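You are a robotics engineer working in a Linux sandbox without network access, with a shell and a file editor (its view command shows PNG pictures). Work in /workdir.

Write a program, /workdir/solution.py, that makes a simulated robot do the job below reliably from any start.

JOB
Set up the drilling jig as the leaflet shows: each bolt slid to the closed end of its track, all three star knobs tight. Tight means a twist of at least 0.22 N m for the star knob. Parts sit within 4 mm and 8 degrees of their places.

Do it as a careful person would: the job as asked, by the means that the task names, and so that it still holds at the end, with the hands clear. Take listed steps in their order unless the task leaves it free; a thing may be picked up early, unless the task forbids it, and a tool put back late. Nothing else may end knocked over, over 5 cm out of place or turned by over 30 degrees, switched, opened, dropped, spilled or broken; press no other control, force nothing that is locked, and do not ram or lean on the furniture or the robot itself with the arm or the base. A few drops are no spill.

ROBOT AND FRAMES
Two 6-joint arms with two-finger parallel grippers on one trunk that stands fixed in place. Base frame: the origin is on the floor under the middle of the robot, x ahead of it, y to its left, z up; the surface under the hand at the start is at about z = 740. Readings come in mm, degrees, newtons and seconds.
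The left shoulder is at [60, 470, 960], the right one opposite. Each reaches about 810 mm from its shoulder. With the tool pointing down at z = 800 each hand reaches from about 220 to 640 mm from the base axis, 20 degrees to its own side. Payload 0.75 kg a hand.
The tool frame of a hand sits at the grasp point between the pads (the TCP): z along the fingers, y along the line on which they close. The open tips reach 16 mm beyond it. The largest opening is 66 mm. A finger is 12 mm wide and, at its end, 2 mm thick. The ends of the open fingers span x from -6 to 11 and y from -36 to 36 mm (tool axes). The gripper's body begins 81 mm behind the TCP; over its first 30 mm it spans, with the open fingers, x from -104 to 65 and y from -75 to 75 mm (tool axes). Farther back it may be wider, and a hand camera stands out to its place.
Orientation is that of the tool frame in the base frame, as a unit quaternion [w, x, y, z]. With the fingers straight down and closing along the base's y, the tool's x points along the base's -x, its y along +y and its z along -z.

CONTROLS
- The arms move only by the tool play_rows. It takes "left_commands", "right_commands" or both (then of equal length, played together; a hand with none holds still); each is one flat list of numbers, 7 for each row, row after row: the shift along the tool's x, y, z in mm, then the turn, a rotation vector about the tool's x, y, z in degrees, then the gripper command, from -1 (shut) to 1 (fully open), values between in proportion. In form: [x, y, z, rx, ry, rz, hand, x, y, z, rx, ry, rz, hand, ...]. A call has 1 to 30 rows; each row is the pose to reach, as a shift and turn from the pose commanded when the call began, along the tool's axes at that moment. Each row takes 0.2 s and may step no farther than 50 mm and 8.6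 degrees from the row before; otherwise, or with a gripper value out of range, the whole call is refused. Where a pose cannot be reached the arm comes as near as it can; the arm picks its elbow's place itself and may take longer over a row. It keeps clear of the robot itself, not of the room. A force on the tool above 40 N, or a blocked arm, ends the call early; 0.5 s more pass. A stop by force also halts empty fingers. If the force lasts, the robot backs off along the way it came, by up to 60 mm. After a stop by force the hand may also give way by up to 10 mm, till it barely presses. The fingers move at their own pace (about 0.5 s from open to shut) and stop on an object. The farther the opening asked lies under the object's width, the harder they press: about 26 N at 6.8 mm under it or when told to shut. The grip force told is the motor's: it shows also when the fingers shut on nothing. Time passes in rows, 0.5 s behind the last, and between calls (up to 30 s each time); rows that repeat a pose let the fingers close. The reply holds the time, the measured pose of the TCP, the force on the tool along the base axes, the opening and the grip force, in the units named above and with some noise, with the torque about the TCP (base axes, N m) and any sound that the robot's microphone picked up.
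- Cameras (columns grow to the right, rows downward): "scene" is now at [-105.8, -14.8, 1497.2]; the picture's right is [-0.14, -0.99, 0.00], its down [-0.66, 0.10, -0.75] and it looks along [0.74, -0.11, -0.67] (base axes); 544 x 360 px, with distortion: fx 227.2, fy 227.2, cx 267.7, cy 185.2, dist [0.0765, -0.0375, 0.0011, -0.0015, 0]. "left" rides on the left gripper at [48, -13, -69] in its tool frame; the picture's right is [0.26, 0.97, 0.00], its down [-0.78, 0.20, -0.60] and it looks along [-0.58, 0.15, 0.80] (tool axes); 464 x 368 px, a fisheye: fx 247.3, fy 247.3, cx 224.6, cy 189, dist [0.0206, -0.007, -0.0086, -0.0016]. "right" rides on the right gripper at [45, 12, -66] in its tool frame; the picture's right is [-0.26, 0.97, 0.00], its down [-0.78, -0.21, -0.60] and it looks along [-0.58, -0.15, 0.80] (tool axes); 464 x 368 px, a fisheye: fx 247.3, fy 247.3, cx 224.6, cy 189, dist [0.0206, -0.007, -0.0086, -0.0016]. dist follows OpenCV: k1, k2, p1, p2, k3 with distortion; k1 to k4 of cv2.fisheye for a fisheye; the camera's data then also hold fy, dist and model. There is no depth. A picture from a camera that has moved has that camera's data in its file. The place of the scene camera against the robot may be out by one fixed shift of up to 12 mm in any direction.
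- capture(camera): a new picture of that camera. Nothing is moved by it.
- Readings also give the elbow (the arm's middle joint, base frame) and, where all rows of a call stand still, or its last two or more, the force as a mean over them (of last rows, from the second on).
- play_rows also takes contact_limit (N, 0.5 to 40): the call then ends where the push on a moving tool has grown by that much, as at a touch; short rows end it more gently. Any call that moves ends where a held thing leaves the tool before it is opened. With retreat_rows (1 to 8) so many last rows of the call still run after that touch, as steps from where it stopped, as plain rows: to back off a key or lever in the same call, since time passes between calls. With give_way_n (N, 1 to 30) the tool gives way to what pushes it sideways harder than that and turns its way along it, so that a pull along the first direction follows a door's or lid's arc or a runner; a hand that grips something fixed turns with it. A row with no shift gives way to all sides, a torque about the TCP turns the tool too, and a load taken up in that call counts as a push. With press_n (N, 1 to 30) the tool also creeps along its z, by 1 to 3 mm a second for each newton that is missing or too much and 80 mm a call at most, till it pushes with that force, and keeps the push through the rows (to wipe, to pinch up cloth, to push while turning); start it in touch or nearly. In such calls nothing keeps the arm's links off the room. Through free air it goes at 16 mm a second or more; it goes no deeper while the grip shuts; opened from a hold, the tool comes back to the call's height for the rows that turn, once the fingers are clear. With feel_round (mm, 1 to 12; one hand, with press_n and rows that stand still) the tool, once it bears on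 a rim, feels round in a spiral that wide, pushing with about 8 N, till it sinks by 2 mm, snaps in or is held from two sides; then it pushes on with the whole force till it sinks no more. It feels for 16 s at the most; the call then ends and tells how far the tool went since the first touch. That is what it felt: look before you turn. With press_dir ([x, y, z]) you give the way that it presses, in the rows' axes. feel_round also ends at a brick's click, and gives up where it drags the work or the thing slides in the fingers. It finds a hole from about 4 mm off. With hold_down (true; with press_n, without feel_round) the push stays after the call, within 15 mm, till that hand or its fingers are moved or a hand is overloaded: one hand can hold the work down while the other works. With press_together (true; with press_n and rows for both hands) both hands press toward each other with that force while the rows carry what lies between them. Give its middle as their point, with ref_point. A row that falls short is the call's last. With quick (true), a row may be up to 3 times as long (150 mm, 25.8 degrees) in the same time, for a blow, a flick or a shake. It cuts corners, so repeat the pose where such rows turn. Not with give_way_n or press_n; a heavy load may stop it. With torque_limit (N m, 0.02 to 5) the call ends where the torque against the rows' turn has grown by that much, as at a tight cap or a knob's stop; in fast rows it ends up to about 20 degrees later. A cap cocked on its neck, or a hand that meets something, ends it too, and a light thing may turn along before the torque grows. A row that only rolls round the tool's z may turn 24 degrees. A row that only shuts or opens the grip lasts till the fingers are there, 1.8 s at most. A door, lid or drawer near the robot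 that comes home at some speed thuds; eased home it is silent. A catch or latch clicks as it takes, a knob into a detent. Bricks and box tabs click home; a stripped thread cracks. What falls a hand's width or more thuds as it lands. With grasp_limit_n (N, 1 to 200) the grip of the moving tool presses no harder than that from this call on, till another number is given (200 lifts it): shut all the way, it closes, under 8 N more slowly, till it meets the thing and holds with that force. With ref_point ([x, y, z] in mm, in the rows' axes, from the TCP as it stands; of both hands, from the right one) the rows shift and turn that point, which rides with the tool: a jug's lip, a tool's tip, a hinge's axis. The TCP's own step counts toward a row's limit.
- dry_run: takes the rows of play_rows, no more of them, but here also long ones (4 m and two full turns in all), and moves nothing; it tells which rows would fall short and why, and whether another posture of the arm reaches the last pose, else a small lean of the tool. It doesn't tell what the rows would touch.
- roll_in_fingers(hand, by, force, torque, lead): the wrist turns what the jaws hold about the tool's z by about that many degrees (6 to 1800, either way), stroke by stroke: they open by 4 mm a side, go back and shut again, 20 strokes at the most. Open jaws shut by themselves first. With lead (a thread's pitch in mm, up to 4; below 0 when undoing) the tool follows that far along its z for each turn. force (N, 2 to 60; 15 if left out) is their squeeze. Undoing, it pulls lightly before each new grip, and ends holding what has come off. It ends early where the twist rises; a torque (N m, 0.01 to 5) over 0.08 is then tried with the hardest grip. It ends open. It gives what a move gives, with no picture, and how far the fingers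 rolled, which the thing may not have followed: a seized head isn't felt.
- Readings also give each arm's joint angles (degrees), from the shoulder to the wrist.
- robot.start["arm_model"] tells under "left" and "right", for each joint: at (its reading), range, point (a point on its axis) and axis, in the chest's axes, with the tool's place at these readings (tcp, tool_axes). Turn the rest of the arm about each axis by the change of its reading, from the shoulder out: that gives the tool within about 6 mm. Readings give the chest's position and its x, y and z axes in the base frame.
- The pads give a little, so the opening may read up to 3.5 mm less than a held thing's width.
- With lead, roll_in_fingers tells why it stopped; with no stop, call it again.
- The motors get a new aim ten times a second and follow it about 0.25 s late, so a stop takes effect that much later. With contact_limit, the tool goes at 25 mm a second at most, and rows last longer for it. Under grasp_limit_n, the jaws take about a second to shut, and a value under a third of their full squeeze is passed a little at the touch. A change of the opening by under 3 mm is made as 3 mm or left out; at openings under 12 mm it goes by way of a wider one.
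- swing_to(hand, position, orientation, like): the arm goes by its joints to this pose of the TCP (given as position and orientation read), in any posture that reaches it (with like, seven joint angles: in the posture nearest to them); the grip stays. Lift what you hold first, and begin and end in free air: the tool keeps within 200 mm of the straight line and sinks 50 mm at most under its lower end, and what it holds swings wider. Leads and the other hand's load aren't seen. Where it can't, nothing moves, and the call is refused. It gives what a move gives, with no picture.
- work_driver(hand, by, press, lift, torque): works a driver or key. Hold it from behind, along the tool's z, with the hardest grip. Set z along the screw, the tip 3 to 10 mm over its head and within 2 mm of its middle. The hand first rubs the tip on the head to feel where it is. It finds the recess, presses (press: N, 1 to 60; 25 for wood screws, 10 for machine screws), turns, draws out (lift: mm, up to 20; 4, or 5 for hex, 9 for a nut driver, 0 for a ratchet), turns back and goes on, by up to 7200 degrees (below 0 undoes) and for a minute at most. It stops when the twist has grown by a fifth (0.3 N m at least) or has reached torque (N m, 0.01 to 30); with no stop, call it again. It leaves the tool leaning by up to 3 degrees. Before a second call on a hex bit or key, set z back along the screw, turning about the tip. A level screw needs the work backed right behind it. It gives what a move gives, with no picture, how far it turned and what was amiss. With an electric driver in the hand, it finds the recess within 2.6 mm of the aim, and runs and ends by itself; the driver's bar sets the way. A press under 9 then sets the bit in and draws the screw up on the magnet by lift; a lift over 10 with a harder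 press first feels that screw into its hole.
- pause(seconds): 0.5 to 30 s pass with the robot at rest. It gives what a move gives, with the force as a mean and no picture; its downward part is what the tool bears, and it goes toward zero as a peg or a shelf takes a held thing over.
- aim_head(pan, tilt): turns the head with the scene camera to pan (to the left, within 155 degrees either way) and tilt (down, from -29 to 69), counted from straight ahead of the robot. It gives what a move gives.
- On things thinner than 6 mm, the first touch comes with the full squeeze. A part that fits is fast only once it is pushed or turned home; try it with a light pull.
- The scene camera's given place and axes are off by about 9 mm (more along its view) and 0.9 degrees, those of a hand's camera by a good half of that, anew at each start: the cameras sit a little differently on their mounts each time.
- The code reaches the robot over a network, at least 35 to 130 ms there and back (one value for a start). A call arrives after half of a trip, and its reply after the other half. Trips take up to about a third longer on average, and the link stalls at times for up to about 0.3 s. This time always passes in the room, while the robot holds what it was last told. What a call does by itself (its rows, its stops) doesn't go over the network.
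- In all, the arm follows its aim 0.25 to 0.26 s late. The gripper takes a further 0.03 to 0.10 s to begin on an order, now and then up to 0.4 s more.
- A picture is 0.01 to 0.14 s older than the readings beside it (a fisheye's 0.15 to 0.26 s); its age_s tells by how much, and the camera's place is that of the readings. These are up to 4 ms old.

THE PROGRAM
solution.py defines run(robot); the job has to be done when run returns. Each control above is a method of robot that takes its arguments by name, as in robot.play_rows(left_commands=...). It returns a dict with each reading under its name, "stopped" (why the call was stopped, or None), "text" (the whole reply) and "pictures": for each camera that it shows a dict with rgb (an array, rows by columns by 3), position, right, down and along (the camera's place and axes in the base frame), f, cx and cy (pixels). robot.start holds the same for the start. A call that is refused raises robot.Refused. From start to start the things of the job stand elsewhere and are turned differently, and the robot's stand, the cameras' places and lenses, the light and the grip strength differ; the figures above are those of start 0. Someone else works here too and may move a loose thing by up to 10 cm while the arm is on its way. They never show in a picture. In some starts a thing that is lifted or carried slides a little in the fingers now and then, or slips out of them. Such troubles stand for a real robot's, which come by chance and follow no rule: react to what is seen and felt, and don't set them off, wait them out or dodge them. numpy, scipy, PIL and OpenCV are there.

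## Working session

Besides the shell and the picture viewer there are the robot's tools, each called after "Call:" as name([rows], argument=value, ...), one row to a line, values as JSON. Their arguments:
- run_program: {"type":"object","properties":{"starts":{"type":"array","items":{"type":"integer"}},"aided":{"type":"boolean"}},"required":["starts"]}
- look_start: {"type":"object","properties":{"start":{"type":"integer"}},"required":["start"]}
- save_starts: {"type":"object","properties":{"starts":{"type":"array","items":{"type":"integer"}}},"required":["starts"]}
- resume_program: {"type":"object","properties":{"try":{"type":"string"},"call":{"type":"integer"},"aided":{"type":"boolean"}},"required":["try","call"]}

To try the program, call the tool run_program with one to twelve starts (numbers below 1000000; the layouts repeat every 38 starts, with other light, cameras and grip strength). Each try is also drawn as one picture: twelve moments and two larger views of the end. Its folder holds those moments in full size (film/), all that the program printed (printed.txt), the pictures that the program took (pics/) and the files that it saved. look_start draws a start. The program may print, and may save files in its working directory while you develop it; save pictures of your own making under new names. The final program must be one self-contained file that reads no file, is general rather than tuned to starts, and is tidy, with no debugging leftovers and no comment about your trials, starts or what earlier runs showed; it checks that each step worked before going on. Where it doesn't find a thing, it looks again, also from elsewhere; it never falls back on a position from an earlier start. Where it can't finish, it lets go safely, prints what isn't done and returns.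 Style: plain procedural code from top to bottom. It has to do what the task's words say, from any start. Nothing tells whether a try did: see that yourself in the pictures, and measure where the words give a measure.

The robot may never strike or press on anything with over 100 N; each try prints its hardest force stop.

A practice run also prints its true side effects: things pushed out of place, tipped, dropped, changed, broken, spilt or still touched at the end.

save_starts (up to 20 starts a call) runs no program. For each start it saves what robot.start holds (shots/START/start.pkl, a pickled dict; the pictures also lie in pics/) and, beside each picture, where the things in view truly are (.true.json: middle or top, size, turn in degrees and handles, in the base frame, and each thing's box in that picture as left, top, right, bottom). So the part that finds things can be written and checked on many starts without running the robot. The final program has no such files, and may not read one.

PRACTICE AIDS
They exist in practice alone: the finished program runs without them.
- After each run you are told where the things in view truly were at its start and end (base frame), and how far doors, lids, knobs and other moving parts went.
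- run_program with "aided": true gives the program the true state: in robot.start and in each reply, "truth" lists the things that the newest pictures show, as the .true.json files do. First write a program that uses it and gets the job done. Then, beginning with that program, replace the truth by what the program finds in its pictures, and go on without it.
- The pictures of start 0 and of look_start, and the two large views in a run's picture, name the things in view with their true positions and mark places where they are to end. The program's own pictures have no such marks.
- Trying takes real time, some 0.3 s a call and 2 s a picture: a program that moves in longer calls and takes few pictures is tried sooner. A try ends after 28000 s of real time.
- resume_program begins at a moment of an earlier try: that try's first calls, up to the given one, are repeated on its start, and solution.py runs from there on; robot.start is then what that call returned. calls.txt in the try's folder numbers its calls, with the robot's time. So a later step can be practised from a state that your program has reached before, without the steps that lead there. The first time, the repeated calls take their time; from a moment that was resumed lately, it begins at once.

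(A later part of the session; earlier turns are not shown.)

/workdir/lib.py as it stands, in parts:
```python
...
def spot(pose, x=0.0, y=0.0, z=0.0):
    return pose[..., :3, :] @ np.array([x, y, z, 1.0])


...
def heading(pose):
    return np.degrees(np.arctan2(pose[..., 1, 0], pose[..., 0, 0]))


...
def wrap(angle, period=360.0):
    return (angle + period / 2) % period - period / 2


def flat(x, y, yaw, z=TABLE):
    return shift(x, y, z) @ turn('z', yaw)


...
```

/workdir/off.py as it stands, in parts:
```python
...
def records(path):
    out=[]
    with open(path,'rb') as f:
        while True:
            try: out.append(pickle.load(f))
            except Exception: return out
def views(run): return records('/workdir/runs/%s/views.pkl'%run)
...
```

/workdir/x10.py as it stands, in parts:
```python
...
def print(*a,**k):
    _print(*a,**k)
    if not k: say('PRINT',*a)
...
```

Call:
run_program(starts=[1002,1007,1008,1011,2000,2001,2002,2003,2004,2005,2006,2007], aided=true)

```text
start 1002: the program ran to its end; ended at 1251 s after 743 calls; force stops 0; side effects: none; picture: runs/046_start1002/film.png
truly, at the start (base frame, mm): jig base middle [465.0, 12.0, 753.0], turned 89.0 degrees; backing insert middle [488.0, -478.0, 745.0], turned 150.0 degrees; jig fence middle [523.0, -280.0, 765.0], turned -173.0 degrees; fence stop middle [511.0, -382.0, 760.0], turned -110.0 degrees; track bolt middle [373.0, 225.0, 745.0], turned 173.0 degrees; track bolt middle [515.0, 223.0, 769.0], turned -90.0 degrees; track bolt middle [590.0, 223.0, 769.0], turned -90.0 degrees; star knob middle [391.0, 344.0, 758.0], turned -19.0 degrees; star knob middle [515.0, 298.0, 767.0], turned 90.0 degrees; star knob middle [598.0, 295.0, 767.0],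 turned -94.0 degrees; knob board middle [515.0, 260.0, 744.0], turned -90.0 degrees
truly, at the end (base frame, mm): jig base middle [362.0, -23.0, 753.0], turned 81.0 degrees; backing insert middle [407.0, -9.0, 762.0], turned 81.0 degrees; jig fence middle [315.0, -14.0, 781.0], turned 82.0 degrees; fence stop middle [341.0, -59.0, 791.0], turned 80.0 degrees; star knob middle [333.0, -58.0, 834.0], turned -20.0 degrees; star knob middle [280.0, -112.0, 801.0], turned 45.0 degrees; star knob middle [310.0, 86.0, 802.0], turned 109.0 degrees; fence board middle [500.0, -320.0, 761.0], turned -90.0 degrees; knob board middle [515.0, 260.0, 744.0], turned -90.0 degrees
Trouble: the left arm fell short
The jig is set up.

start 1007: the program ran to its end; ended at 1549 s after 938 calls; force stops 0; side effects: none; picture: runs/046_start1007/film.png
truly, at the start (base frame, mm): jig base middle [510.0, 10.0, 753.0], turned 99.0 degrees; backing insert middle [624.0, -309.0, 754.0], turned -103.0 degrees; jig fence middle [500.0, -219.0, 765.0], turned 180.0 degrees; fence stop middle [573.0, -405.0, 751.0], turned 60.0 degrees; track bolt middle [372.0, 372.0, 745.0], turned -26.0 degrees; track bolt middle [515.0, 273.0, 769.0], turned -90.0 degrees; track bolt middle [590.0, 273.0, 769.0], turned -90.0 degrees; star knob middle [440.0, 348.0, 767.0], turned 90.0 degrees; star knob middle [502.0, 359.0, 767.0], turned 110.0 degrees; star knob middle [618.0, 379.0, 767.0], turned -104.0 degrees; knob board middle [515.0, 310.0, 744.0], turned -90.0 degrees; fence board middle [500.0, -270.0, 761.0], turned -90.0 degrees
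truly, at the end (base frame, mm): jig base middle [384.0, -7.0, 753.0], turned 83.0 degrees; backing insert middle [428.0, 8.0, 760.0], turned -97.0 degrees; jig fence middle [336.0, 0.0, 782.0], turned 83.0 degrees; fence stop middle [363.0, -44.0, 792.0], turned 83.0 degrees; track bolt middle [357.0, -42.0, 811.0], turned -13.0 degrees; star knob middle [304.0, -97.0, 802.0], turned 111.0 degrees; star knob middle [329.0, 101.0, 802.0], turned -71.0 degrees; star knob middle [357.0, -42.0, 834.0], turned 41.0 degrees; knob board middle [511.0, 311.0, 744.0], turned -90.0 degrees; fence board middle [500.0, -270.0, 761.0], turned -90.0 degrees
Trouble: no insert can be brought to its place
Trouble: the knob is not where it was
The jig is set up.

start 1008: the program ran to its end; ended at 1484 s after 874 calls; force stops 1, the hardest at 40 N; side effects: none; picture: runs/046_start1008/film.png
truly, at the start (base frame, mm): jig base middle [528.0, 46.0, 753.0], turned 5.0 degrees; backing insert middle [451.0, -363.0, 745.0], turned -73.0 degrees; jig fence middle [500.0, -169.0, 765.0], turned -180.0 degrees; fence stop middle [561.0, -366.0, 751.0], turned -133.0 degrees; track bolt middle [391.0, 366.0, 760.0], turned -131.0 degrees; track bolt middle [502.0, 333.0, 769.0], turned 54.0 degrees; track bolt middle [590.0, 322.0, 769.0], turned -90.0 degrees; star knob middle [430.0, 499.0, 758.0], turned 75.0 degrees; star knob middle [454.0, 298.0, 767.0], turned -7.0 degrees; star knob middle [642.0, 500.0, 758.0], turned 91.0 degrees; knob board middle [515.0, 360.0, 744.0], turned -90.0 degrees
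truly, at the end (base frame, mm): jig base middle [361.0, 94.0, 753.0], turned 79.0 degrees; backing insert middle [405.0, 106.0, 762.0], turned -101.0 degrees; jig fence middle [314.0, 103.0, 781.0], turned 80.0 degrees; fence stop middle [339.0, 58.0, 791.0], turned 78.0 degrees; star knob middle [275.0, 8.0, 800.0], turned -70.0 degrees; star knob middle [312.0, 205.0, 802.0], turned -143.0 degrees; star knob middle [331.0, 59.0, 834.0], turned -23.0 degrees; knob board middle [515.0, 360.0, 744.0], turned -90.0 degrees; fence board middle [500.0, -220.0, 761.0], turned -90.0 degrees
Trouble: the insert is not where it was
Trouble: the left arm was stopped (stopped in row 4 (left hand): the force on the tool passed its limit at 40 N (the readings are from after the stop); the commanded pose is now the measured one)
The jig is set up.

start 1011: the program ran to its end; ended at 2577 s after 1847 calls; force stops 1, the hardest at 40 N; side effects: none; picture: runs/046_start1011/film.png
truly, at the start (base frame, mm): jig base middle [522.0, -35.0, 753.0], turned -175.0 degrees; backing insert middle [422.0, -405.0, 754.0], turned 51.0 degrees; jig fence middle [550.0, -269.0, 765.0], turned 180.0 degrees; fence stop middle [508.0, -450.0, 758.0], turned 29.0 degrees; track bolt middle [490.0, 223.0, 769.0], turned -90.0 degrees; track bolt middle [565.0, 223.0, 769.0], turned -90.0 degrees; track bolt middle [640.0, 223.0, 769.0], turned -90.0 degrees; star knob middle [488.0, 278.0, 767.0], turned 57.0 degrees; star knob middle [565.0, 298.0, 767.0], turned 90.0 degrees; star knob middle [640.0, 298.0, 767.0], turned 90.0 degrees; knob board middle [565.0, 260.0, 744.0], turned -90.0 degrees; fence board middle [550.0, -320.0, 761.0], turned -90.0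 degrees
truly, at the end (base frame, mm): jig base middle [433.0, -82.0, 752.0], turned 162.0 degrees; backing insert middle [427.0, -36.0, 759.0], turned -108.0 degrees; jig fence middle [418.0, -127.0, 781.0], turned 162.0 degrees; fence stop middle [466.0, -109.0, 791.0], turned 159.0 degrees; track bolt middle [463.0, -115.0, 810.0], turned -118.0 degrees; star knob middle [316.0, -115.0, 800.0], turned 2.0 degrees; star knob middle [506.0, -178.0, 802.0], turned 179.0 degrees; star knob middle [463.0, -115.0, 834.0], turned -149.0 degrees; fence board middle [549.0, -324.0, 761.0], turned -90.0 degrees; knob board middle [565.0, 260.0, 744.0], turned -90.0 degrees
Trouble: the fence does not go on
Trouble: the right arm was stopped (stopped in row 1 (right hand): the force on the tool passed its limit at 40 N (the readings are from after the stop); the commanded pose is now the measured one)
Trouble: the fence has slid in the fingers
Trouble: the fence does not go on
The jig is set up.

start 2000: the program ran to its end; ended at 1568 s after 992 calls; force stops 0; side effects: none; picture: runs/046_start2000/film.png
truly, at the start (base frame, mm): jig base middle [499.0, 25.0, 753.0], turned -109.0 degrees; backing insert middle [426.0, -411.0, 745.0], turned 100.0 degrees; jig fence middle [476.0, -229.0, 765.0], turned 4.0 degrees; fence stop middle [491.0, -353.0, 760.0], turned 70.0 degrees; track bolt middle [364.0, 314.0, 748.0], turned 84.0 degrees; track bolt middle [515.0, 273.0, 769.0], turned -90.0 degrees; track bolt middle [576.0, 265.0, 769.0], turned 118.0 degrees; star knob middle [440.0, 348.0, 767.0], turned 90.0 degrees; star knob middle [515.0, 348.0, 767.0], turned 90.0 degrees; star knob middle [605.0, 467.0, 758.0], turned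 81.0 degrees; knob board middle [515.0, 310.0, 744.0], turned -90.0 degrees; fence board middle [500.0, -270.0, 761.0], turned -90.0 degrees
truly, at the end (base frame, mm): jig base middle [406.0, 67.0, 753.0], turned -105.0 degrees; backing insert middle [360.0, 58.0, 760.0], turned 166.0 degrees; jig fence middle [452.0, 56.0, 782.0], turned -105.0 degrees; fence stop middle [431.0, 102.0, 792.0], turned -105.0 degrees; star knob middle [496.0, 147.0, 802.0], turned -20.0 degrees; star knob middle [447.0, -47.0, 802.0], turned -81.0 degrees; star knob middle [437.0, 100.0, 834.0], turned 92.0 degrees; knob board middle [515.0, 310.0, 744.0], turned -90.0 degrees; fence board middle [500.0, -270.0, 761.0], turned -90.0 degrees
The jig is set up.

start 2001: the program ran to its end; ended at 1304 s after 801 calls; force stops 0; side effects: none; picture: runs/046_start2001/film.png
truly, at the start (base frame, mm): jig base middle [503.0, -39.0, 753.0], turned 160.0 degrees; backing insert middle [419.0, -473.0, 753.0], turned 7.0 degrees; jig fence middle [485.0, -319.0, 765.0], turned 176.0 degrees; fence stop middle [380.0, -398.0, 760.0], turned 98.0 degrees; track bolt middle [448.0, 168.0, 769.0], turned -91.0 degrees; track bolt middle [542.0, 182.0, 769.0], turned 10.0 degrees; track bolt middle [598.0, 164.0, 769.0], turned -91.0 degrees; star knob middle [447.0, 230.0, 767.0], turned -28.0 degrees; star knob middle [561.0, 244.0, 767.0], turned -129.0 degrees; star knob middle [632.0, 288.0, 758.0], turned -108.0 degrees; knob board middle [524.0, 203.0, 744.0], turned -91.0 degrees; fence board middle [482.0, -370.0, 761.0], turned -94.0 degrees
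truly, at the end (base frame, mm): jig base middle [393.0, -63.0, 753.0], turned 96.0 degrees; backing insert middle [432.0, -38.0, 760.0], turned 97.0 degrees; jig fence middle [345.0, -68.0, 782.0], turned 96.0 degrees; fence stop middle [381.0, -103.0, 792.0], turned 95.0 degrees; star knob middle [336.0, -169.0, 802.0], turned 61.0 degrees; star knob middle [315.0, 30.0, 802.0], turned 177.0 degrees; star knob middle [374.0, -104.0, 834.0], turned -62.0 degrees; fence board middle [482.0, -370.0, 761.0], turned -94.0 degrees; knob board middle [524.0, 203.0, 744.0], turned -91.0 degrees
Trouble: the right arm was stopped (stopped in row 30 (right hand): the held thing left the tool; the commanded pose is now the measured one)
The jig is set up.

start 2002: the program ran to its end; ended at 1324 s after 836 calls; force stops 0; side effects: none; picture: runs/046_start2002/film.png
truly, at the start (base frame, mm): jig base middle [464.0, -46.0, 753.0], turned -93.0 degrees; backing insert middle [605.0, -527.0, 745.0], turned 145.0 degrees; jig fence middle [500.0, -319.0, 765.0], turned 180.0 degrees; fence stop middle [629.0, -428.0, 760.0], turned -49.0 degrees; track bolt middle [422.0, 251.0, 769.0], turned -30.0 degrees; track bolt middle [515.0, 173.0, 769.0], turned -90.0 degrees; track bolt middle [590.0, 172.0, 769.0], turned -90.0 degrees; star knob middle [391.0, 154.0, 758.0], turned 62.0 degrees; star knob middle [515.0, 248.0, 767.0], turned 90.0 degrees; star knob middle [613.0, 355.0, 758.0], turned -110.0 degrees; knob board middle [515.0, 210.0, 744.0], turned -90.0 degrees; fence board middle [500.0, -370.0, 761.0], turned -90.0 degrees
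truly, at the end (base frame, mm): jig base middle [386.0, -51.0, 753.0], turned -68.0 degrees; backing insert middle [354.0, -85.0, 760.0], turned 112.0 degrees; jig fence middle [431.0, -33.0, 782.0], turned -69.0 degrees; fence stop middle [386.0, -8.0, 792.0], turned -69.0 degrees; star knob middle [412.0, 67.0, 802.0], turned -48.0 degrees; star knob middle [486.0, -118.0, 802.0], turned 152.0 degrees; star knob middle [392.0, -6.0, 834.0], turned 13.0 degrees; fence board middle [500.0, -370.0, 761.0], turned -90.0 degrees; knob board middle [515.0, 210.0, 744.0], turned -90.0 degrees
The jig is set up.

start 2003: the program ran to its end; ended at 1183 s after 738 calls; force stops 0; side effects: none; picture: runs/046_start2003/film.png
truly, at the start (base frame, mm): jig base middle [506.0, 74.0, 753.0], turned -75.0 degrees; backing insert middle [406.0, -300.0, 754.0], turned 109.0 degrees; jig fence middle [530.0, -175.0, 765.0], turned -172.0 degrees; fence stop middle [566.0, -340.0, 756.0], turned 15.0 degrees; track bolt middle [440.0, 323.0, 769.0], turned -90.0 degrees; track bolt middle [542.0, 314.0, 769.0], turned -166.0 degrees; track bolt middle [590.0, 323.0, 769.0], turned -90.0 degrees; star knob middle [456.0, 368.0, 767.0], turned -172.0 degrees; star knob middle [515.0, 398.0, 767.0], turned 90.0 degrees; star knob middle [591.0, 423.0, 767.0], turned 74.0 degrees; knob board middle [515.0, 360.0, 744.0], turned -90.0 degrees; fence board middle [500.0, -220.0, 761.0], turned -90.0 degrees
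truly, at the end (base frame, mm): jig base middle [414.0, 87.0, 753.0], turned -109.0 degrees; backing insert middle [368.0, 82.0, 760.0], turned 161.0 degrees; jig fence middle [460.0, 71.0, 782.0], turned -110.0 degrees; fence stop middle [443.0, 119.0, 792.0], turned -111.0 degrees; star knob middle [512.0, 158.0, 802.0], turned 88.0 degrees; star knob middle [449.0, 117.0, 834.0], turned 34.0 degrees; star knob middle [445.0, -30.0, 802.0], turned 99.0 degrees; knob board middle [515.0, 360.0, 744.0], turned -90.0 degrees; fence board middle [500.0, -220.0, 761.0], turned -90.0 degrees
The jig is set up.

start 2004: the program ran to its end; ended at 1272 s after 820 calls; force stops 0; side effects: none; picture: runs/046_start2004/film.png
truly, at the start (base frame, mm): jig base middle [407.0, 160.0, 753.0], turned -2.0 degrees; backing insert middle [361.0, -206.0, 754.0], turned -6.0 degrees; jig fence middle [450.0, -119.0, 765.0], turned -180.0 degrees; fence stop middle [426.0, -295.0, 756.0], turned -33.0 degrees; track bolt middle [356.0, 393.0, 769.0], turned 43.0 degrees; track bolt middle [465.0, 373.0, 769.0], turned -90.0 degrees; track bolt middle [540.0, 373.0, 769.0], turned -90.0 degrees; star knob middle [375.0, 450.0, 767.0], turned -35.0 degrees; star knob middle [465.0, 448.0, 767.0], turned 90.0 degrees; star knob middle [539.0, 464.0, 767.0], turned 152.0 degrees; fence board middle [450.0, -170.0, 761.0], turned -90.0 degrees; knob board middle [465.0, 410.0, 744.0], turned -90.0 degrees
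truly, at the end (base frame, mm): jig base middle [385.0, 234.0, 753.0], turned -4.0 degrees; backing insert middle [403.0, 191.0, 760.0], turned -4.0 degrees; jig fence middle [388.0, 282.0, 782.0], turned -4.0 degrees; fence stop middle [347.0, 253.0, 792.0], turned -4.0 degrees; star knob middle [290.0, 309.0, 802.0], turned -103.0 degrees; star knob middle [347.0, 259.0, 834.0], turned 13.0 degrees; star knob middle [490.0, 295.0, 802.0], turned 48.0 degrees; knob board middle [465.0, 410.0, 744.0], turned -90.0 degrees; fence board middle [450.0, -170.0, 761.0], turned -90.0 degrees
The jig is set up.

start 2005: the program ran to its end; ended at 1312 s after 762 calls; force stops 0; side effects: none; picture: runs/046_start2005/film.png
truly, at the start (base frame, mm): jig base middle [495.0, 34.0, 753.0], turned -165.0 degrees; backing insert middle [534.0, -414.0, 745.0], turned 124.0 degrees; jig fence middle [500.0, -219.0, 765.0], turned -180.0 degrees; fence stop middle [512.0, -325.0, 760.0], turned -90.0 degrees; track bolt middle [370.0, 262.0, 745.0], turned -33.0 degrees; track bolt middle [515.0, 273.0, 769.0], turned -90.0 degrees; track bolt middle [590.0, 273.0, 769.0], turned -90.0 degrees; star knob middle [409.0, 365.0, 767.0], turned -180.0 degrees; star knob middle [492.0, 339.0, 767.0], turned -27.0 degrees; star knob middle [635.0, 386.0, 758.0], turned 17.0 degrees; knob board middle [515.0, 310.0, 744.0], turned -90.0 degrees; fence board middle [500.0, -270.0, 761.0], turned -90.0 degrees
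truly, at the end (base frame, mm): jig base middle [393.0, 35.0, 753.0], turned -102.0 degrees; backing insert middle [347.0, 24.0, 760.0], turned -12.0 degrees; jig fence middle [440.0, 25.0, 782.0], turned -103.0 degrees; fence stop middle [417.0, 69.0, 792.0], turned -103.0 degrees; star knob middle [424.0, 68.0, 834.0], turned 96.0 degrees; star knob middle [481.0, 118.0, 802.0], turned -123.0 degrees; star knob middle [438.0, -77.0, 802.0], turned 13.0 degrees; knob board middle [515.0, 310.0, 744.0], turned -90.0 degrees; fence board middle [500.0, -270.0, 761.0], turned -90.0 degrees
Trouble: the bolt lies too near the base
The jig is set up.

start 2006: the program ran to its end; ended at 1289 s after 826 calls; force stops 0; side effects: none; picture: runs/046_start2006/film.png
truly, at the start (base frame, mm): jig base middle [536.0, -48.0, 753.0], turned 93.0 degrees; backing insert middle [442.0, -359.0, 754.0], turned -55.0 degrees; jig fence middle [550.0, -269.0, 765.0], turned 180.0 degrees; fence stop middle [471.0, -417.0, 756.0], turned -18.0 degrees; track bolt middle [507.0, 237.0, 769.0], turned 47.0 degrees; track bolt middle [546.0, 236.0, 769.0], turned -94.0 degrees; track bolt middle [640.0, 223.0, 769.0], turned -90.0 degrees; star knob middle [462.0, 320.0, 767.0], turned 178.0 degrees; star knob middle [565.0, 298.0, 767.0], turned 90.0 degrees; star knob middle [625.0, 314.0, 767.0], turned -105.0 degrees; fence board middle [550.0, -320.0, 761.0], turned -90.0 degrees; knob board middle [565.0, 260.0, 744.0], turned -90.0 degrees
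truly, at the end (base frame, mm): jig base middle [437.0, -9.0, 753.0], turned 89.0 degrees; backing insert middle [479.0, 10.0, 760.0], turned -1.0 degrees; jig fence middle [389.0, -9.0, 782.0], turned 88.0 degrees; fence stop middle [420.0, -50.0, 792.0], turned 89.0 degrees; track bolt middle [413.0, -50.0, 811.0], turned -8.0 degrees; star knob middle [367.0, -108.0, 802.0], turned 168.0 degrees; star knob middle [371.0, 92.0, 802.0], turned -129.0 degrees; star knob middle [413.0, -50.0, 834.0], turned -59.0 degrees; fence board middle [550.0, -320.0, 761.0], turned -90.0 degrees; knob board middle [565.0, 260.0, 744.0], turned -90.0 degrees
The jig is set up.

start 2007: the program ran to its end; ended at 1271 s after 794 calls; force stops 0; side effects: none; picture: runs/046_start2007/film.png
truly, at the start (base frame, mm): jig base middle [487.0, 42.0, 753.0], turned -92.0 degrees; backing insert middle [369.0, -310.0, 754.0], turned 68.0 degrees; jig fence middle [522.0, -219.0, 765.0], turned 171.0 degrees; fence stop middle [574.0, -416.0, 763.0], turned -2.0 degrees; track bolt middle [371.0, 280.0, 748.0], turned 99.0 degrees; track bolt middle [478.0, 287.0, 769.0], turned -171.0 degrees; track bolt middle [565.0, 261.0, 769.0], turned 87.0 degrees; star knob middle [355.0, 235.0, 758.0], turned -176.0 degrees; star knob middle [466.0, 363.0, 767.0], turned -91.0 degrees; star knob middle [590.0, 346.0, 767.0], turned 95.0 degrees; knob board middle [518.0, 302.0, 744.0], turned -85.0 degrees; fence board middle [515.0, -269.0, 761.0], turned -99.0 degrees
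truly, at the end (base frame, mm): jig base middle [411.0, 23.0, 753.0], turned -94.0 degrees; backing insert middle [368.0, 6.0, 760.0], turned -4.0 degrees; jig fence middle [459.0, 20.0, 782.0], turned -94.0 degrees; fence stop middle [430.0, 62.0, 792.0], turned -93.0 degrees; star knob middle [437.0, 62.0, 834.0], turned -71.0 degrees; star knob middle [486.0, 118.0, 802.0], turned -100.0 degrees; star knob middle [472.0, -82.0, 802.0], turned 147.0 degrees; knob board middle [518.0, 302.0, 744.0], turned -85.0 degrees; fence board middle [514.0, -273.0, 761.0], turned -98.0 degrees
The jig is set up.
```

```bash
cd /workdir; for d in runs/046_*; do echo $d $(grep -c FORCED $d/notes.txt) $(grep "   true" $d/notes.txt | tail -1 | cut -c1-260); done; grep -v " base \[" runs/046_start1011/notes.txt | cut -c1-170 | sed -n '/STEP the fence/,/STEP the first knob/p' | grep -v checkpoint | head -150
```

```text
runs/046_start1002 0 [742 1247s] true insert [ 21 -42 22] 0 1; fence [ 2 48 41] 1 1; stop [-39 15 51] -1 1; bolt [-39 22 70] 84 1; bolt [-100 67 37] 174 1; bolt [100 68 39] 174 1; knob [-39 23 94] -101 1; knob [-101 67 61] -36 1; knob [100 68 62] 28 1;
runs/046_start1007 0 [937 1545s] true insert [ 20 -42 20] -180 0; fence [ 1 48 42] 0 0; stop [-39 16 52] 0 0; bolt [-38 23 71] -96 0; bolt [100 68 39] 174 0; bolt [-99 68 39] 174 0; knob [-99 68 62] 28 0; knob [100 68 62] -154 0; knob [-38 23 94] -42 0;
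runs/046_start1008 1 [873 1479s] true insert [ 20 -41 22] -180 1; fence [ 0 48 41] 1 1; stop [-40 15 51] -1 1; bolt [-40 22 70] 84 1; bolt [100 69 39] 175 1; bolt [-101 68 37] 178 1; knob [-101 68 60] -149 1; knob [100 69 62] 138 1; knob [-40 23 94] -102 1;
runs/046_start1011 0 [1845 2569s] true insert [ 20 -42 19] 90 1; fence [ 0 47 41] 0 1; stop [-40 15 51] -3 1; bolt [100 67 37] -6 1; bolt [-100 68 39] 174 1; bolt [-39 22 70] 80 1; knob [101 68 60] -160 1; knob [-99 69 62] 17 1; knob [-39 22 94] 49 1;
runs/046_start2000 1 [990 1560s] true insert [ 21 -42 20] -89 0; fence [-1 47 42] 0 0; stop [-40 15 52] 0 0; bolt [-40 21 71] 84 0; bolt [-101 66 39] 175 0; knob [-101 66 62] 85 0; knob [100 69 62] 24 0; knob [-40 21 94] -163 0;
runs/046_start2001 0 [800 1300s] true insert [ 21 -41 20] 1 0; fence [ 0 48 42] 0 0; stop [-39 16 52] -1 0; bolt [101 68 39] 174 0; bolt [-99 68 39] -6 0; knob [-99 68 62] -35 0; knob [101 68 62] 81 0; knob [-39 23 94] -158 0;
runs/046_start2002 1 [834 1311s] true insert [ 20 -42 20] -180 0; fence [ 0 48 42] -1 0; stop [-40 16 52] -1 0; bolt [-100 68 39] -6 0; bolt [100 68 39] 0 0; knob [-100 68 62] 20 0; knob [100 68 62] -140 0; knob [-39 22 94] 81 0;
runs/046_start2003 1 [736 1175s] true insert [ 20 -42 20] -90 0; fence [ 0 49 42] -1 0; stop [-40 17 52] -2 0; bolt [-40 23 71] 86 0; bolt [-99 70 39] 174 0; bolt [101 67 39] -4 0; knob [-99 70 62] -163 0; knob [-40 23 94] 143 0; knob [101 67 62] -152 0;
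runs/046_start2004 0 [819 1269s] true insert [ 21 -42 20] 0 0; fence [ 0 48 42] 0 0; stop [-39 16 52] 0 0; bolt [100 68 39] 175 0; bolt [-100 68 39] 174 0; bolt [-40 22 71] 84 0; knob [-100 68 62] -99 0; knob [-40 22 94] 17 0; knob [100 68 62] 52 0;
runs/046_start2005 0 [760 1304s] true insert [ 20 -43 20] 90 0; fence [ 0 48 42] -1 0; stop [-38 16 52] -1 0; bolt [-39 23 71] 84 0; bolt [100 67 39] -6 0; knob [-39 23 94] -162 0; knob [-99 69 62] -21 0; knob [100 67 62] 115 0;
runs/046_start2006 0 [825 1284s] true insert [ 20 -42 20] -90 0; fence [-1 48 42] -1 0; stop [-41 16 52] 0 0; bolt [-100 68 39] -6 0; bolt [-41 23 71] -97 0; knob [-100 68 62] 79 0; knob [100 68 62] 142 0; knob [-41 23 94] -148 0;
runs/046_start2007 0 [793 1267s] true insert [ 20 -42 20] 90 0; fence [ 0 48 42] 0 0; stop [-40 16 52] 1 0; bolt [-41 23 71] -95 0; bolt [-100 68 39] 174 0; bolt [100 68 39] 174 0; knob [-41 23 94] 23 0; knob [-100 68 62] -6 0; knob [100 68 62] -119 0;
[371 575s] STEP the fence
[371 575s] take fence right cost 0.0 grip 10 lean 0.62 to None
[373 580s]  loose fence True [ 541.5 -274.1  765.6] moved [-1.9  0.1 -1.3  1.2  0.1 -0.7] m 0.78 tilt 0.6
[379 587s]  took True w 29.9
[381 590s]  load fence w 29.9 moved [-0.   0.2  1.   0.6  0.1 -0. ] m 0.65
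[385 594s]  load fence w 29.9 moved [-0. -0.  0.  0. -0. -0.] m 0.65
[385 594s]  hover 0 0 0 [ 0.3 -1.   4.1 -0.1  0.1  0.1]
[385 594s]   sink [ 0.3 -1.   4.1 -0.1  0.1  0.1] -1.58
[387 596s]   sink [0.7 1.  3.  0.3 0.  0. ] -0.05
[390 598s]   sink [ 0.4  0.5  0.3  0.3 -0.   0. ] -0.55
[393 601s]   sink [-0.   0.1  0.1  0.1  0.   0.1] 2.01
[394 602s]   sink [ 0.6  0.8 -0.2  0.3 -0.   0. ] 4.22
[395 604s]   sink [ 1.4  0.5 -0.8  0.2 -0.3 -0. ] 3.62
[396 606s]   sink [ 1.9  1.4 -1.3  0.3 -0.5 -0. ] 3.1
[397 607s]   sink [ 2.   1.4 -1.4  0.3 -0.5  0.1] 5.5
[402 612s]  load fence w 29.9 moved [-0.3 -0.3  0.5 -1.1 -0.  -0.1] m 0.64
[402 612s]  hover 0 0 0 [-0.9 -1.3  5.9 -1.  -0.   0.1]
[402 612s]   sink [-0.9 -1.3  5.9 -1.  -0.   0.1] -0.26
[405 614s]   sink [ 0.4  0.   2.6 -0.6 -0.4 -0.2] -0.34
[406 615s]   sink [ 0.3 -0.1 -0.  -0.7 -0.2 -0.2] -0.49
[407 616s]   sink [ 1.   0.5 -0.3 -0.6 -0.5 -0.2] 1.75
[408 617s]   sink [ 1.3  0.9 -0.3 -0.5 -0.5 -0.2] 4.25
[409 619s]   sink [ 0.3 -0.2 -5.9 -0.9 -0.2 -0.1] -1.36
[410 619s]  load fence w 29.9 moved [-0.6  0.2  0.2  0.7  3.6 -0.1] m 0.64
[410 619s]  leads [  0.5 -13.4] [-2.4  0.1 25.5  0.1  4.  -0.3]
[416 625s]  load fence w 29.9 moved [-0.2 -0.   0.1  0.1  0.2  0. ] m 0.63
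[416 625s]  hover 0 -1.4 0 [-2.5 -0.3  5.8  0.1  0.   0.2]
[416 625s]   sink [-2.5 -0.3  5.8  0.1  0.   0.2] -0.93
[419 628s]   sink [ 1.2  1.3  1.4  0.2 -1.2 -0.3] -2.24
[422 630s]   sink [-0.7 -0.9  0.5 -0.3 -0.6  0. ] -0.99
[424 632s]   sink [ 0.1 -0.1 -0.6 -0.  -0.8  0. ] 0.66
[425 632s]   sink [ 0.6  0.3 -0.6 -0.  -1.   0. ] 3.13
[426 633s]   sink [ 0.9  0.8 -0.6  0.1 -1.1 -0.1] 5.61
[427 636s]   sink [ 1.9  1.3 -6.4 -0.1 -1.3 -0.4] -0.13
[428 636s]  load fence w 29.9 moved [-0.6  0.   0.2 -0.1  2.4  0. ] m 0.63
[428 636s]  leads [  0.5 -12.7] [-2.7 -1.3 25.8  0.2  3.8 -0.3]
[434 641s]  load fence w 29.9 moved [ 0.  -0.   0.1  0.   0.2  0. ] m 0.62
[434 641s]  hover -1.4 0 0 [0.1 1.1 6.9 0.1 0.4 0.4]
[434 641s]   sink [0.1 1.1 6.9 0.1 0.4 0.4] -1.9
[437 644s]   sink [-0.2 -0.1  4.1 -0.4  0.5  0.1] -1.95
[438 645s]   sink [1.2 1.1 3.3 0.  0.3 0.1] -0.21
[440 646s]   sink [ 0.1 -0.2  0.6 -0.2  0.3 -0.1] -0.78
[441 647s]   sink [ 0.5  0.2  0.4 -0.1  0.3 -0.1] 1.52
[444 649s]   sink [ 0.2  0.2  0.3 -0.1  0.3 -0.1] 3.71
[445 652s]   sink [ 0.6 -1.  -0.3 -0.2  0.1 -0.6] 3.1
[446 653s]   sink [ 0.5 -1.1 -0.4 -0.2  0.3 -0.5] 5.53
[447 655s]   sink [ 1.4 -0.4 -0.2 -0.2  0.  -0.4] 5.65
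[452 660s]  load fence w 29.9 moved [-0.3 -0.1  0.2 -0.5  0.2 -0.1] m 0.63
[452 660s]  hover 0 1.4 0 [-1.8 -0.4  4.1 -0.6 -0.1  0.2]
[452 660s]   sink [-1.8 -0.4  4.1 -0.6 -0.1  0.2] -1.27
[455 662s]   sink [ 0.   0.4  2.8 -0.4 -0.7  0. ] 0.12
[456 663s]   sink [ 0.3  0.7  1.1 -0.4 -0.7  0. ] 0.93
[458 665s]   sink [ 0.1 -0.   0.1 -0.6 -0.8 -0.1] 2.33
[459 666s]   sink [ 0.6  0.2 -0.2 -0.7 -0.8  0. ] 4.52
[460 668s]   sink [ 0.4 -0.6 -0.1 -1.1 -1.1  0.1] 4.6
[461 670s]   sink [ 0.2 -0.2 -0.2 -1.3 -1.1  0.2] 4.51
[467 676s]  load fence w 29.9 moved [-0.  -0.   0.  -0.  -0.9  0.1] m 0.62
[467 676s]  hover 1.4 0 0 [ 0.4 -0.5  6.6 -0.1  1.   0.3]
[467 676s]   sink [ 0.4 -0.5  6.6 -0.1  1.   0.3] -2.34
[470 678s]   sink [-0.1  0.9  4.   0.2  1.  -0.1] -1.78
[473 681s]   sink [-0.2 -1.7  2.7 -0.3  1.2  0.1] -1.04
[476 683s]   sink [-0.1  0.2  1.9 -0.1  1.4  0.1] 0.76
[477 684s]   sink [0.3 0.6 1.7 0.  1.3 0.1] 3.02
[480 686s]   sink [ 1.3  1.3  1.5  0.1  1.  -0.1] 4.96
[481 688s]   sink [ 0.9  1.9  1.2  0.2  0.7 -0.6] 4.67
[482 691s]   sink [ 0.8  1.8  1.3  0.3  0.8 -0.6] 4.71
[486 695s]  load fence w 29.9 moved [-0.   0.1 -0.1 -0.   1.1 -0.1] m 0.63
[486 695s]  hover 0 0 0.6 [-1.1 -1.3  4.  -0.1 -1.3  0.1]
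[486 695s]   sink [-1.1 -1.3  4.  -0.1 -1.3  0.1] -0.33
[489 697s]   sink [ 0.3  1.   0.2  0.3 -1.4  0. ] -0.38
[492 700s]   sink [ 0.7  1.3 -0.1  0.3 -1.7 -0. ] 1.35
[493 700s]   sink [ 0.6  1.3 -0.2  0.3 -1.7 -0. ] 3.75
[494 703s]   sink [ 1.1  2.3 -0.3  0.2 -2.1 -0.1] 3.63
[495 705s]   sink [ 1.   0.5 -0.5  0.  -1.9 -0.2] 3.39
[496 706s]   sink [ 1.2  0.8 -0.6  0.  -1.8 -0.1] 5.82
[501 711s]  load fence w 29.9 moved [ 0.2 -0.1  0.  -0.1 -1.8 -0.1] m 0.62
[501 711s]  hover 0 0 -0.6 [-1.7 -0.3  5.  -0.4  2.3  0.2]
[501 711s]   sink [-1.7 -0.3  5.  -0.4  2.3  0.2] -2.19
[504 713s]   sink [-0.4 -0.4  2.2 -0.3  2.1  0. ] -1.93
[507 716s]   sink [ 1.2  0.7  1.1  0.1  1.6 -0. ] -0.33
[510 718s]   sink [-0.7 -0.9  0.8 -0.4  2.1  0. ] 1.31
[512 720s]   sink [ 0.6  0.5 -0.  -0.   1.8 -0. ] 3.22
[513 720s]   sink [ 0.9  0.8  0.3  0.1  1.7 -0. ] 6.08
[514 723s]   sink [ 1.3  1.7  0.2  0.2  1.6 -0.2] 5.96
[515 725s]   sink [ 1.1 -0.1  0.1 -0.2  1.6 -0.2] 5.84
[520 730s]  load fence w 29.9 moved [-0.2  0.1 -0.1  0.1  1.8  0.1] m 0.63
[520 730s]  hover 0 0 0 [-1.  -0.4  4.7 -0.2 -1.7 -0.1]
[520 730s]   sink [-1.  -0.4  4.7 -0.2 -1.7 -0.1] -4.44
[523 732s]   sink [ 0.4 -0.   4.4 -0.1 -2.1 -0. ] -1.72
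[526 735s]   sink [-0.3 -0.1  2.7 -0.1 -2.  -0. ] -1.25
[527 735s]   sink [ 0.5  0.5  1.9  0.  -2.1  0.1] 0.52
[530 738s]   sink [ 0.9  0.7  1.5  0.  -2.2  0.1] 2.25
[532 739s]   sink [ 0.3  0.3  1.5 -0.1 -2.1  0.1] 4.55
[533 742s]   sink [ 0.6  0.4  0.9 -0.3 -2.4 -0.1] 3.96
[534 744s]   sink [-0.8 -0.6  1.  -0.6 -2.2 -0.3] 4.03
[539 749s]  load fence w 29.9 moved [ 0.1 -0.1  0.1 -0.  -1.8  0.1] m 0.63
[539 749s]  hover -1.5 -1.5 0 [-2.8 -1.3  5.5  0.1  1.9 -0.1]
[539 749s]   sink [-2.8 -1.3  5.5  0.1  1.9 -0.1] -1.22
[542 751s]   sink [ 2.4  1.   3.   0.9  0.9 -0. ] -0.27
[545 754s]   sink [-1.  -0.3  1.6  0.6  1.7  0.2] -0.05
[548 756s]   sink [-0.8 -0.4  1.3  0.6  1.7  0.2] 2.52
[551 758s]   sink [ 0.7  0.5  1.3  0.7  1.4 -0.3] 5.03
[552 760s]   sink [ 1.   0.8  1.1  0.6  1.  -0.5] 4.83
[553 763s]   sink [ 1.1  0.1  1.3  0.5  1.1 -0.6] 4.97
[558 767s]  load fence w 29.9 moved [-0.3  0.  -0.   0.1  1.2 -0.1] m 0.63
[558 767s]  hover 1.5 -1.5 0 [-0.9 -1.3  4.  -0.4 -0.8  0.4]
[558 767s]   sink [-0.9 -1.3  4.  -0.4 -0.8  0.4] -2.82
[561 770s]   sink [ 0.2  1.2  2.3 -0.  -1.3 -0.1] -1.82
[564 772s]   sink [-0.2  0.6  0.5 -0.  -1.3  0. ] -1.41
[567 774s]   sink [ 0.1  0.4  0.6 -0.4 -1.7  0. ] 1.31
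[568 775s]   sink [ 1.6  1.1  0.  -0.2 -1.9  0.1] 3.27
[571 778s]   sink [-0.2  0.4  0.  -0.4 -1.6  0. ] 5.02
[572 780s]   sink [-0.5 -0.8 -0.1 -0.5 -1.9 -0.1] 4.94
[573 782s]   sink [-1.5 -1.   0.2 -0.8 -1.6 -0.2] 5.22
[577 786s]  load fence w 29.9 moved [ 0.3 -0.   0.  -0.  -1.4 -0. ] m 0.62
[577 786s]  hover -1.5 1.5 0 [-1.2  0.   6.5  0.2  1.4 -0.3]
[577 786s]   sink [-1.2  0.   6.5  0.2  1.4 -0.3] 0.27
[580 789s]   sink [-0.1 -0.6  4.   0.2  1.1 -0.1] 0.55
[583 791s]   sink [1.8 1.  1.5 0.6 0.7 0.1] 0.86
[586 794s]   sink [-0.1  0.2  0.8  0.5  1.2 -0.1] 2.83
[587 794s]   sink [ 0.8  0.8  0.9  0.6  1.  -0.1] 5.46
[588 797s]   sink [ 1.8  2.   0.8  0.7  0.7 -0.1] 5.35
[589 799s]   sink [ 2.2  2.2  0.6  0.8  0.4 -0.2] 5.18
[594 804s]  load fence w 29.9 moved [-0.2 -0.   0.1  0.1  0.7  0.1] m 0.63
[594 804s]  hover 1.5 1.5 0 [-1.7 -1.7  2.5 -0.5 -0.7  0.3]
[594 804s]   sink [-1.7 -1.7  2.5 -0.5 -0.7  0.3] -1.79
[597 806s]   sink [ 1.2  1.5  0.9  0.1 -1.4 -0.3] -0.12
[600 809s]   sink [ 0.1  0.1  0.6 -0.3 -1.2 -0. ] 1.36
[601 810s]   sink [ 0.3  0.4  0.2 -0.2 -1.2 -0. ] 3.46
[604 812s]   sink [-0.2 -0.6  0.  -0.4 -1.2  0.1] 5.52
[605 814s]   sink [-0.1 -0.2 -0.4 -0.3 -1.2  0.1] 5.13
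[606 817s]   sink [-0.1 -0.4 -0.4 -0.5 -1.2 -0.1] 5.14
[607 818s] PRINT Trouble: the fence does not go on
[609 822s]  load fence w 29.9 moved [ 0.7  0.1 -0.4 -0.3 -1.1 -0.1] m 0.67
[614 831s] place cost 17.0 staying 46.72
[614 831s] drag [444.2 -73.  740. ] 174.9 -> [405. -53. 740.] -145.1
[625 851s]  lag [-1.3  1.6  0.6  0.2  0.6 -1.7]
[630 859s]  dragged to [404.9 -70.6 740. ] -152.75
[630 859s] place cost 13.12 staying 13.82
[630 859s] STEP the first bolt
[630 859s] push 1 1.0 12.16
[632 867s]  in track [ -0.  -10.8   0.    0.7  -0.   -0. ] 0.37
[635 871s]   <play_rows> stopped in row 1 (right hand): the force on the tool passed its limit at 40 N (the readings are from after the stop) 
[635 871s] PRINT Trouble: the right arm was stopped (stopped in row 1 (right hand): the force on the tool passed its limit at 40 N (the readings are from after the stop);
[641 890s] place cost 13.1 staying 13.43
[641 890s] STEP the first bolt
[641 890s] push 1 1.0 12.16
[645 908s]  in track [ -0.2 -13.1  -0.   -0.1  -0.3   0. ] 0.57
[659 922s]  in track [0.1 1.3 0.  0.7 0.1 0. ] 0.61
[659 922s]    true insert [ 21 -42  19] 90 1; bolt [101  60  36] 0 1; bolt [-98  68  39] 179 1;
```

```bash
cd /workdir && grep "   true\|STEP\|PRINT\|drag\|in track" runs/046_start1011/notes.txt | cut -c1-170 | head -70; cat > t71.py <<'EOF'
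from off import *
run=sys.argv[1]; a,b=int(sys.argv[2]),int(sys.argv[3])
F=records(f'runs/{run}/fits.pkl')
for v in views(run):
    if a<=v['n']<=b:
        T={}
        for t in v['truth']: T.setdefault(t['name'],[]).append(t)
        if 'jig base' not in T: continue
        bt=T['jig base'][0]; B=flat(*bt['centre'][:2],bt['yaw'])
        fb=[p for n,k,p in F if n==v['n'] and k=='base']; ff=[p for n,k,p in F if n==v['n'] and k=='fence']
        s='%d base %s %s t%s'%(v['n'],bt['centre'],bt['yaw'],bt['tilt'])
        for t in T.get('jig fence',[]): s+=' fence %s %.1f t%s'%(spot(inv(B),*t['centre']),wrap(t['yaw']-bt['yaw']),t['tilt'])
        for t in T.get('track bolt',[]):
            p=spot(inv(B),*t['centre'])
            if abs(p[1])<110: s+=' bolt %s t%s'%(p,t['tilt'])
        if fb and ff: r=inv(fb[-1])@ff[-1]; s+=' | believed %s %.1f'%(spot(r,z=16),heading(r))
        print(s)
EOF
python t71.py 046_start1011 340 612
```

```text
[54 129s] drag [514.4 -41.  740. ] -175.3 -> [405. -61. 740.] -145.3
[69 166s]  dragged to [405.3 -65.6 740. ] -146.02
[69 166s] STEP the insert
[100 214s]    true insert [ 20 -42  20] 90 0;
[100 214s] STEP the first bolt
[206 353s]  in track [   0.1 -153.7   -0.    -0.3    0.1    0. ] 0.34
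[223 373s]  in track [ 0.1 -1.  -0.  -0.   0.1 -0. ] 0.32
[223 373s]    true insert [ 20 -42  20] 90 0; bolt [-100   69   38] 177 0;
[223 373s] drag [407.1 -63.3 740. ] -145.94 -> [450.  -83.3 740. ] 174.06
[239 404s]  dragged to [453.6 -65.2 740. ] -179.58
[239 404s] STEP the second bolt
[339 529s]  in track [  -0.1 -151.7    0.1    0.3   -0.2   -0. ] 0.79
[357 550s]  in track [ 0.1  0.2 -0.  -0.8  0.1  0. ] 0.76
[357 550s]    true insert [ 21 -41  19] 90 0; bolt [100  69  36] -2 0; bolt [-100   64   38] -180 0;
[357 550s] drag [454.4 -65.8 740. ] -179.57 -> [450.  -85.8 740. ] 170.43
[371 575s]  dragged to [444.1 -73.2 740. ] 174.86
[371 575s] STEP the fence
[607 818s] PRINT Trouble: the fence does not go on
[614 831s] drag [444.2 -73.  740. ] 174.9 -> [405. -53. 740.] -145.1
[630 859s]  dragged to [404.9 -70.6 740. ] -152.75
[630 859s] STEP the first bolt
[632 867s]  in track [ -0.  -10.8   0.    0.7  -0.   -0. ] 0.37
[635 871s] PRINT Trouble: the right arm was stopped (stopped in row 1 (right hand): the force on the tool passed its limit at 40 N (the readings are from after the stop);
[641 890s] STEP the first bolt
[645 908s]  in track [ -0.2 -13.1  -0.   -0.1  -0.3   0. ] 0.57
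[659 922s]  in track [0.1 1.3 0.  0.7 0.1 0. ] 0.61
[659 922s]    true insert [ 21 -42  19] 90 1; bolt [101  60  36] 0 1; bolt [-98  68  39] 179 1;
[659 922s] drag [406.4 -68.2 740. ] -152.84 -> [450.  -88.2 740. ] 177.16
[674 958s]  dragged to [450.1 -73.9 740. ] -179.01
[674 958s] STEP the second bolt
[676 962s]  in track [-0.  -7.6  0.   0.6 -0.1  0. ] 0.34
[688 973s]  in track [ 0.2  1.4 -0.1  0.9  0.3  0. ] 0.41
[688 973s]    true insert [ 20 -42  19] 90 0; bolt [100  68  36] 0 0; bolt [-100   65   38] -180 0;
[688 973s] drag [450.5 -74.4 740. ] -179.03 -> [450.  -74.4 740. ] 170.97
[702 997s]  dragged to [448.6 -65.4 740. ] 173.82
[702 997s] drag [448.6 -65.4 740. ] 173.82 -> [450.  -65.4 740. ] 163.82
[719 1028s]  dragged to [439.2 -70.2 740. ] 167.45
[719 1028s] STEP the fence
[862 1169s] PRINT Trouble: the fence has slid in the fingers
[869 1180s] drag [438.8 -71.5 740. ] 167.41 -> [405.  -51.5 740. ] -142.59
[887 1212s]  dragged to [399.7 -63.7 740. ] -150.46
[887 1212s] STEP the first bolt
[889 1220s]  in track [-0.  -4.9  0.   0.8 -0.   0. ] 0.35
[901 1232s]  in track [ 0.2  0.2 -0.  -0.9  0.2 -0. ] 0.64
[901 1232s]    true insert [ 21 -42  19] 90 1; bolt [101  65  36] 0 1; bolt [-100   67   39] 179 1;
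[901 1232s] drag [401.2 -61.4 740. ] -150.58 -> [ 450.  -101.4  740. ] 179.42
[915 1260s]  dragged to [448.2 -87.1 740. ] -177.15
[915 1260s] STEP the second bolt
[917 1264s]  in track [ 0.1 -2.  -0.1  0.9  0.1 -0. ] 0.39
[929 1276s]  in track [ 0.2  1.3 -0.1  0.9  0.2  0. ] 0.35
[929 1276s]    true insert [ 20 -42  19] 90 1; bolt [100  68  36] 0 1; bolt [-101   66   38] -180 1;
[929 1276s] drag [449.  -87.5 740. ] -177.17 -> [450.  -87.5 740. ] 172.83
[944 1299s]  dragged to [450.9 -77.1 740. ] 175.87
[944 1299s] drag [450.9 -77.1 740. ] 175.87 -> [450.  -97.1 740. ] 175.87
[960 1322s]  dragged to [446.6 -87.6 740. ] 178.96
[960 1322s] STEP the fence
[1194 1558s] PRINT Trouble: the fence does not go on
[1201 1569s] drag [446.9 -87.8 740. ] 179.02 -> [405.  -67.8 740. ] -150.98
[1215 1600s]  dragged to [405.5 -75.6 740. ] -153.28
[1215 1600s] STEP the first bolt
[1217 1609s]  in track [ 0.1 -7.2  0.   0.2  0.1  0. ] 0.42
[1229 1621s]  in track [ 0.2  0.3 -0.  -1.1  0.2  0. ] 0.56
[1229 1621s]    true insert [ 20 -42  19] 90 1; bolt [101  58  36] -1 1; bolt [-98  68  39] 179 1;
[1229 1621s] drag [407.3 -73.3 740. ] -153.38 -> [450.  -93.3 740. ] 176.62
[1243 1649s]  dragged to [446.8 -81.2 740. ] 179.97
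[1243 1649s] STEP the second bolt
[1245 1652s]  in track [ 0.2 -7.5 -0.1  0.7  0.3 -0. ] 0.38
[1257 1664s]  in track [ 0.3  1.2 -0.2  1.   0.4 -0. ] 0.38
[1257 1664s]    true insert [ 20 -42  19] 90 0; bolt [101  67  36] 0 0; bolt [-100   67   38] -180 0;
[1257 1664s] drag [447.3 -82.2 740. ] -179.97 -> [450.  -82.2 740. ] 170.03
351 base [462.0, -59.0, 752.0] -179.0 t0 fence [-84.3 211.5  25. ] -1.0 t0 bolt [100.1  62.3  36. ] t0 bolt [-99.9  63.8  38. ] t0
357 base [462.0, -59.0, 752.0] -179.0 t0 fence [-84.3 211.5  25. ] -1.0 t0 bolt [100.2  69.3  36. ] t0 bolt [-99.9  63.8  38. ] t0
359 base [462.0, -59.0, 752.0] -179.0 t0 fence [-84.3 211.5  25. ] -1.0 t0 bolt [100.2  69.3  36. ] t0 bolt [-99.9  63.8  38. ] t0
371 base [452.0, -67.0, 752.0] 176.0 t1 fence [-111.9  194.7   25. ] 4.0 t0 bolt [100.6  67.2  36. ] t1 bolt [-99.7  64.2  38. ] t1
373 base [452.0, -67.0, 752.0] 176.0 t1 fence [-111.9  194.7   25. ] 4.0 t0 bolt [100.6  67.2  36. ] t1 bolt [-99.7  64.2  38. ] t1
381 base [452.0, -67.0, 752.0] 176.0 t1 fence [ -0.4  48.1 100. ] 0.0 t1 bolt [100.6  67.2  36. ] t1 bolt [-99.7  64.2  38. ] t1 | believed [ -0.7  46.8 100.3] 0.3
385 base [452.0, -67.0, 752.0] 176.0 t1 fence [ 1.5 50.2 77. ] 0.0 t0 bolt [100.6  67.2  36. ] t1 bolt [-99.7  64.2  38. ] t1 | believed [-0.4 48.6 78.1] 0.1
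402 base [452.0, -67.0, 752.0] 176.0 t1 fence [ 1.5 50.2 79. ] 0.0 t1 bolt [99.6 66.1 36. ] t1 bolt [-100.6   63.1   38. ] t1 | believed [ 0.8 48.7 79.5] 0.1
410 base [452.0, -67.0, 752.0] 176.0 t1 fence [ 0.6 48.2 67. ] 0.0 t5 bolt [99.6 67.1 37. ] t3 bolt [-99.5  61.2  38. ] t3 | believed [-1.3 47.  67.5] -0.3
416 base [452.0, -67.0, 752.0] 176.0 t1 fence [ 3.6 48.4 79. ] 0.0 t1 bolt [99.6 66.1 36. ] t1 bolt [-100.6   62.1   38. ] t1 | believed [ 2.5 46.7 79.9] 0.2
428 base [452.0, -67.0, 752.0] 176.0 t1 fence [-0.2 46.1 67. ] 0.0 t4 bolt [99.6 66.1 36. ] t1 bolt [-100.5   61.1   38. ] t3 | believed [-1.7 45.6 67.8] -0.3
434 base [452.0, -67.0, 752.0] 176.0 t1 fence [ 0.6 48.2 80. ] 0.0 t0 bolt [99.6 66.1 36. ] t1 bolt [-100.6   62.1   38. ] t1 | believed [-1.4 46.5 81. ] 0.4
452 base [452.0, -67.0, 752.0] 176.0 t1 fence [ 2.5 50.3 77. ] 0.0 t1 bolt [99.6 66.1 36. ] t1 bolt [-100.5   61.1   38. ] t1 | believed [ 1.8 49.4 77.9] 0.2
467 base [452.0, -67.0, 752.0] 176.0 t1 fence [ 2.5 50.3 78. ] 0.0 t1 bolt [99.6 66.1 36. ] t1 bolt [-100.4   60.1   38. ] t1 | believed [ 0.8 48.  80.5] 0.3
486 base [452.0, -67.0, 752.0] 176.0 t1 fence [ 2.5 50.3 77. ] 1.0 t2 bolt [99.7 65.1 36. ] t1 bolt [-99.5  61.2  38. ] t1 | believed [ 1.6 49.  78. ] 0.7
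501 base [452.0, -67.0, 752.0] 176.0 t1 fence [ 1.6 49.2 78. ] 0.0 t2 bolt [99.8 64.1 36. ] t1 bolt [-100.3   58.1   38. ] t1 | believed [ 0.9 47.9 78.8] -0.4
520 base [452.0, -67.0, 752.0] 176.0 t1 fence [ 3.5 50.4 77. ] 0.0 t2 bolt [99.8 63.1 36. ] t1 bolt [-100.2   57.1   38. ] t1 | believed [ 1.4 48.1 78.7] -0.1
539 base [452.0, -67.0, 752.0] 176.0 t1 fence [ 1.6 49.2 78. ] 0.0 t2 bolt [99.9 62.1 36. ] t1 bolt [-100.2   57.1   38. ] t1 | believed [ 0.6 47.6 79.5] -0.1
558 base [452.0, -67.0, 752.0] 176.0 t1 fence [ 3.6 48.4 77. ] 0.0 t1 bolt [99.9 62.1 36. ] t1 bolt [-100.2   57.1   38. ] t1 | believed [ 2.6 47.4 77.9] 0.5
577 base [452.0, -67.0, 752.0] 176.0 t1 fence [ 0.5 50.2 79. ] 0.0 t1 bolt [99.9 62.1 36. ] t1 bolt [-100.2   57.1   38. ] t1 | believed [-0.9 49.2 80.5] -0.3
594 base [452.0, -67.0, 752.0] 176.0 t1 fence [ 3.4 51.4 76. ] 0.0 t1 bolt [100.   60.1  36. ] t1 bolt [-100.1   55.2   38. ] t1 | believed [ 3.3 50.8 76.4] 0.3
609 base [452.0, -67.0, 752.0] 176.0 t1 fence [-111.1  197.7   44. ] 4.0 t2 bolt [100.   60.1  36. ] t1 bolt [-100.1   55.2   38. ] t1
```

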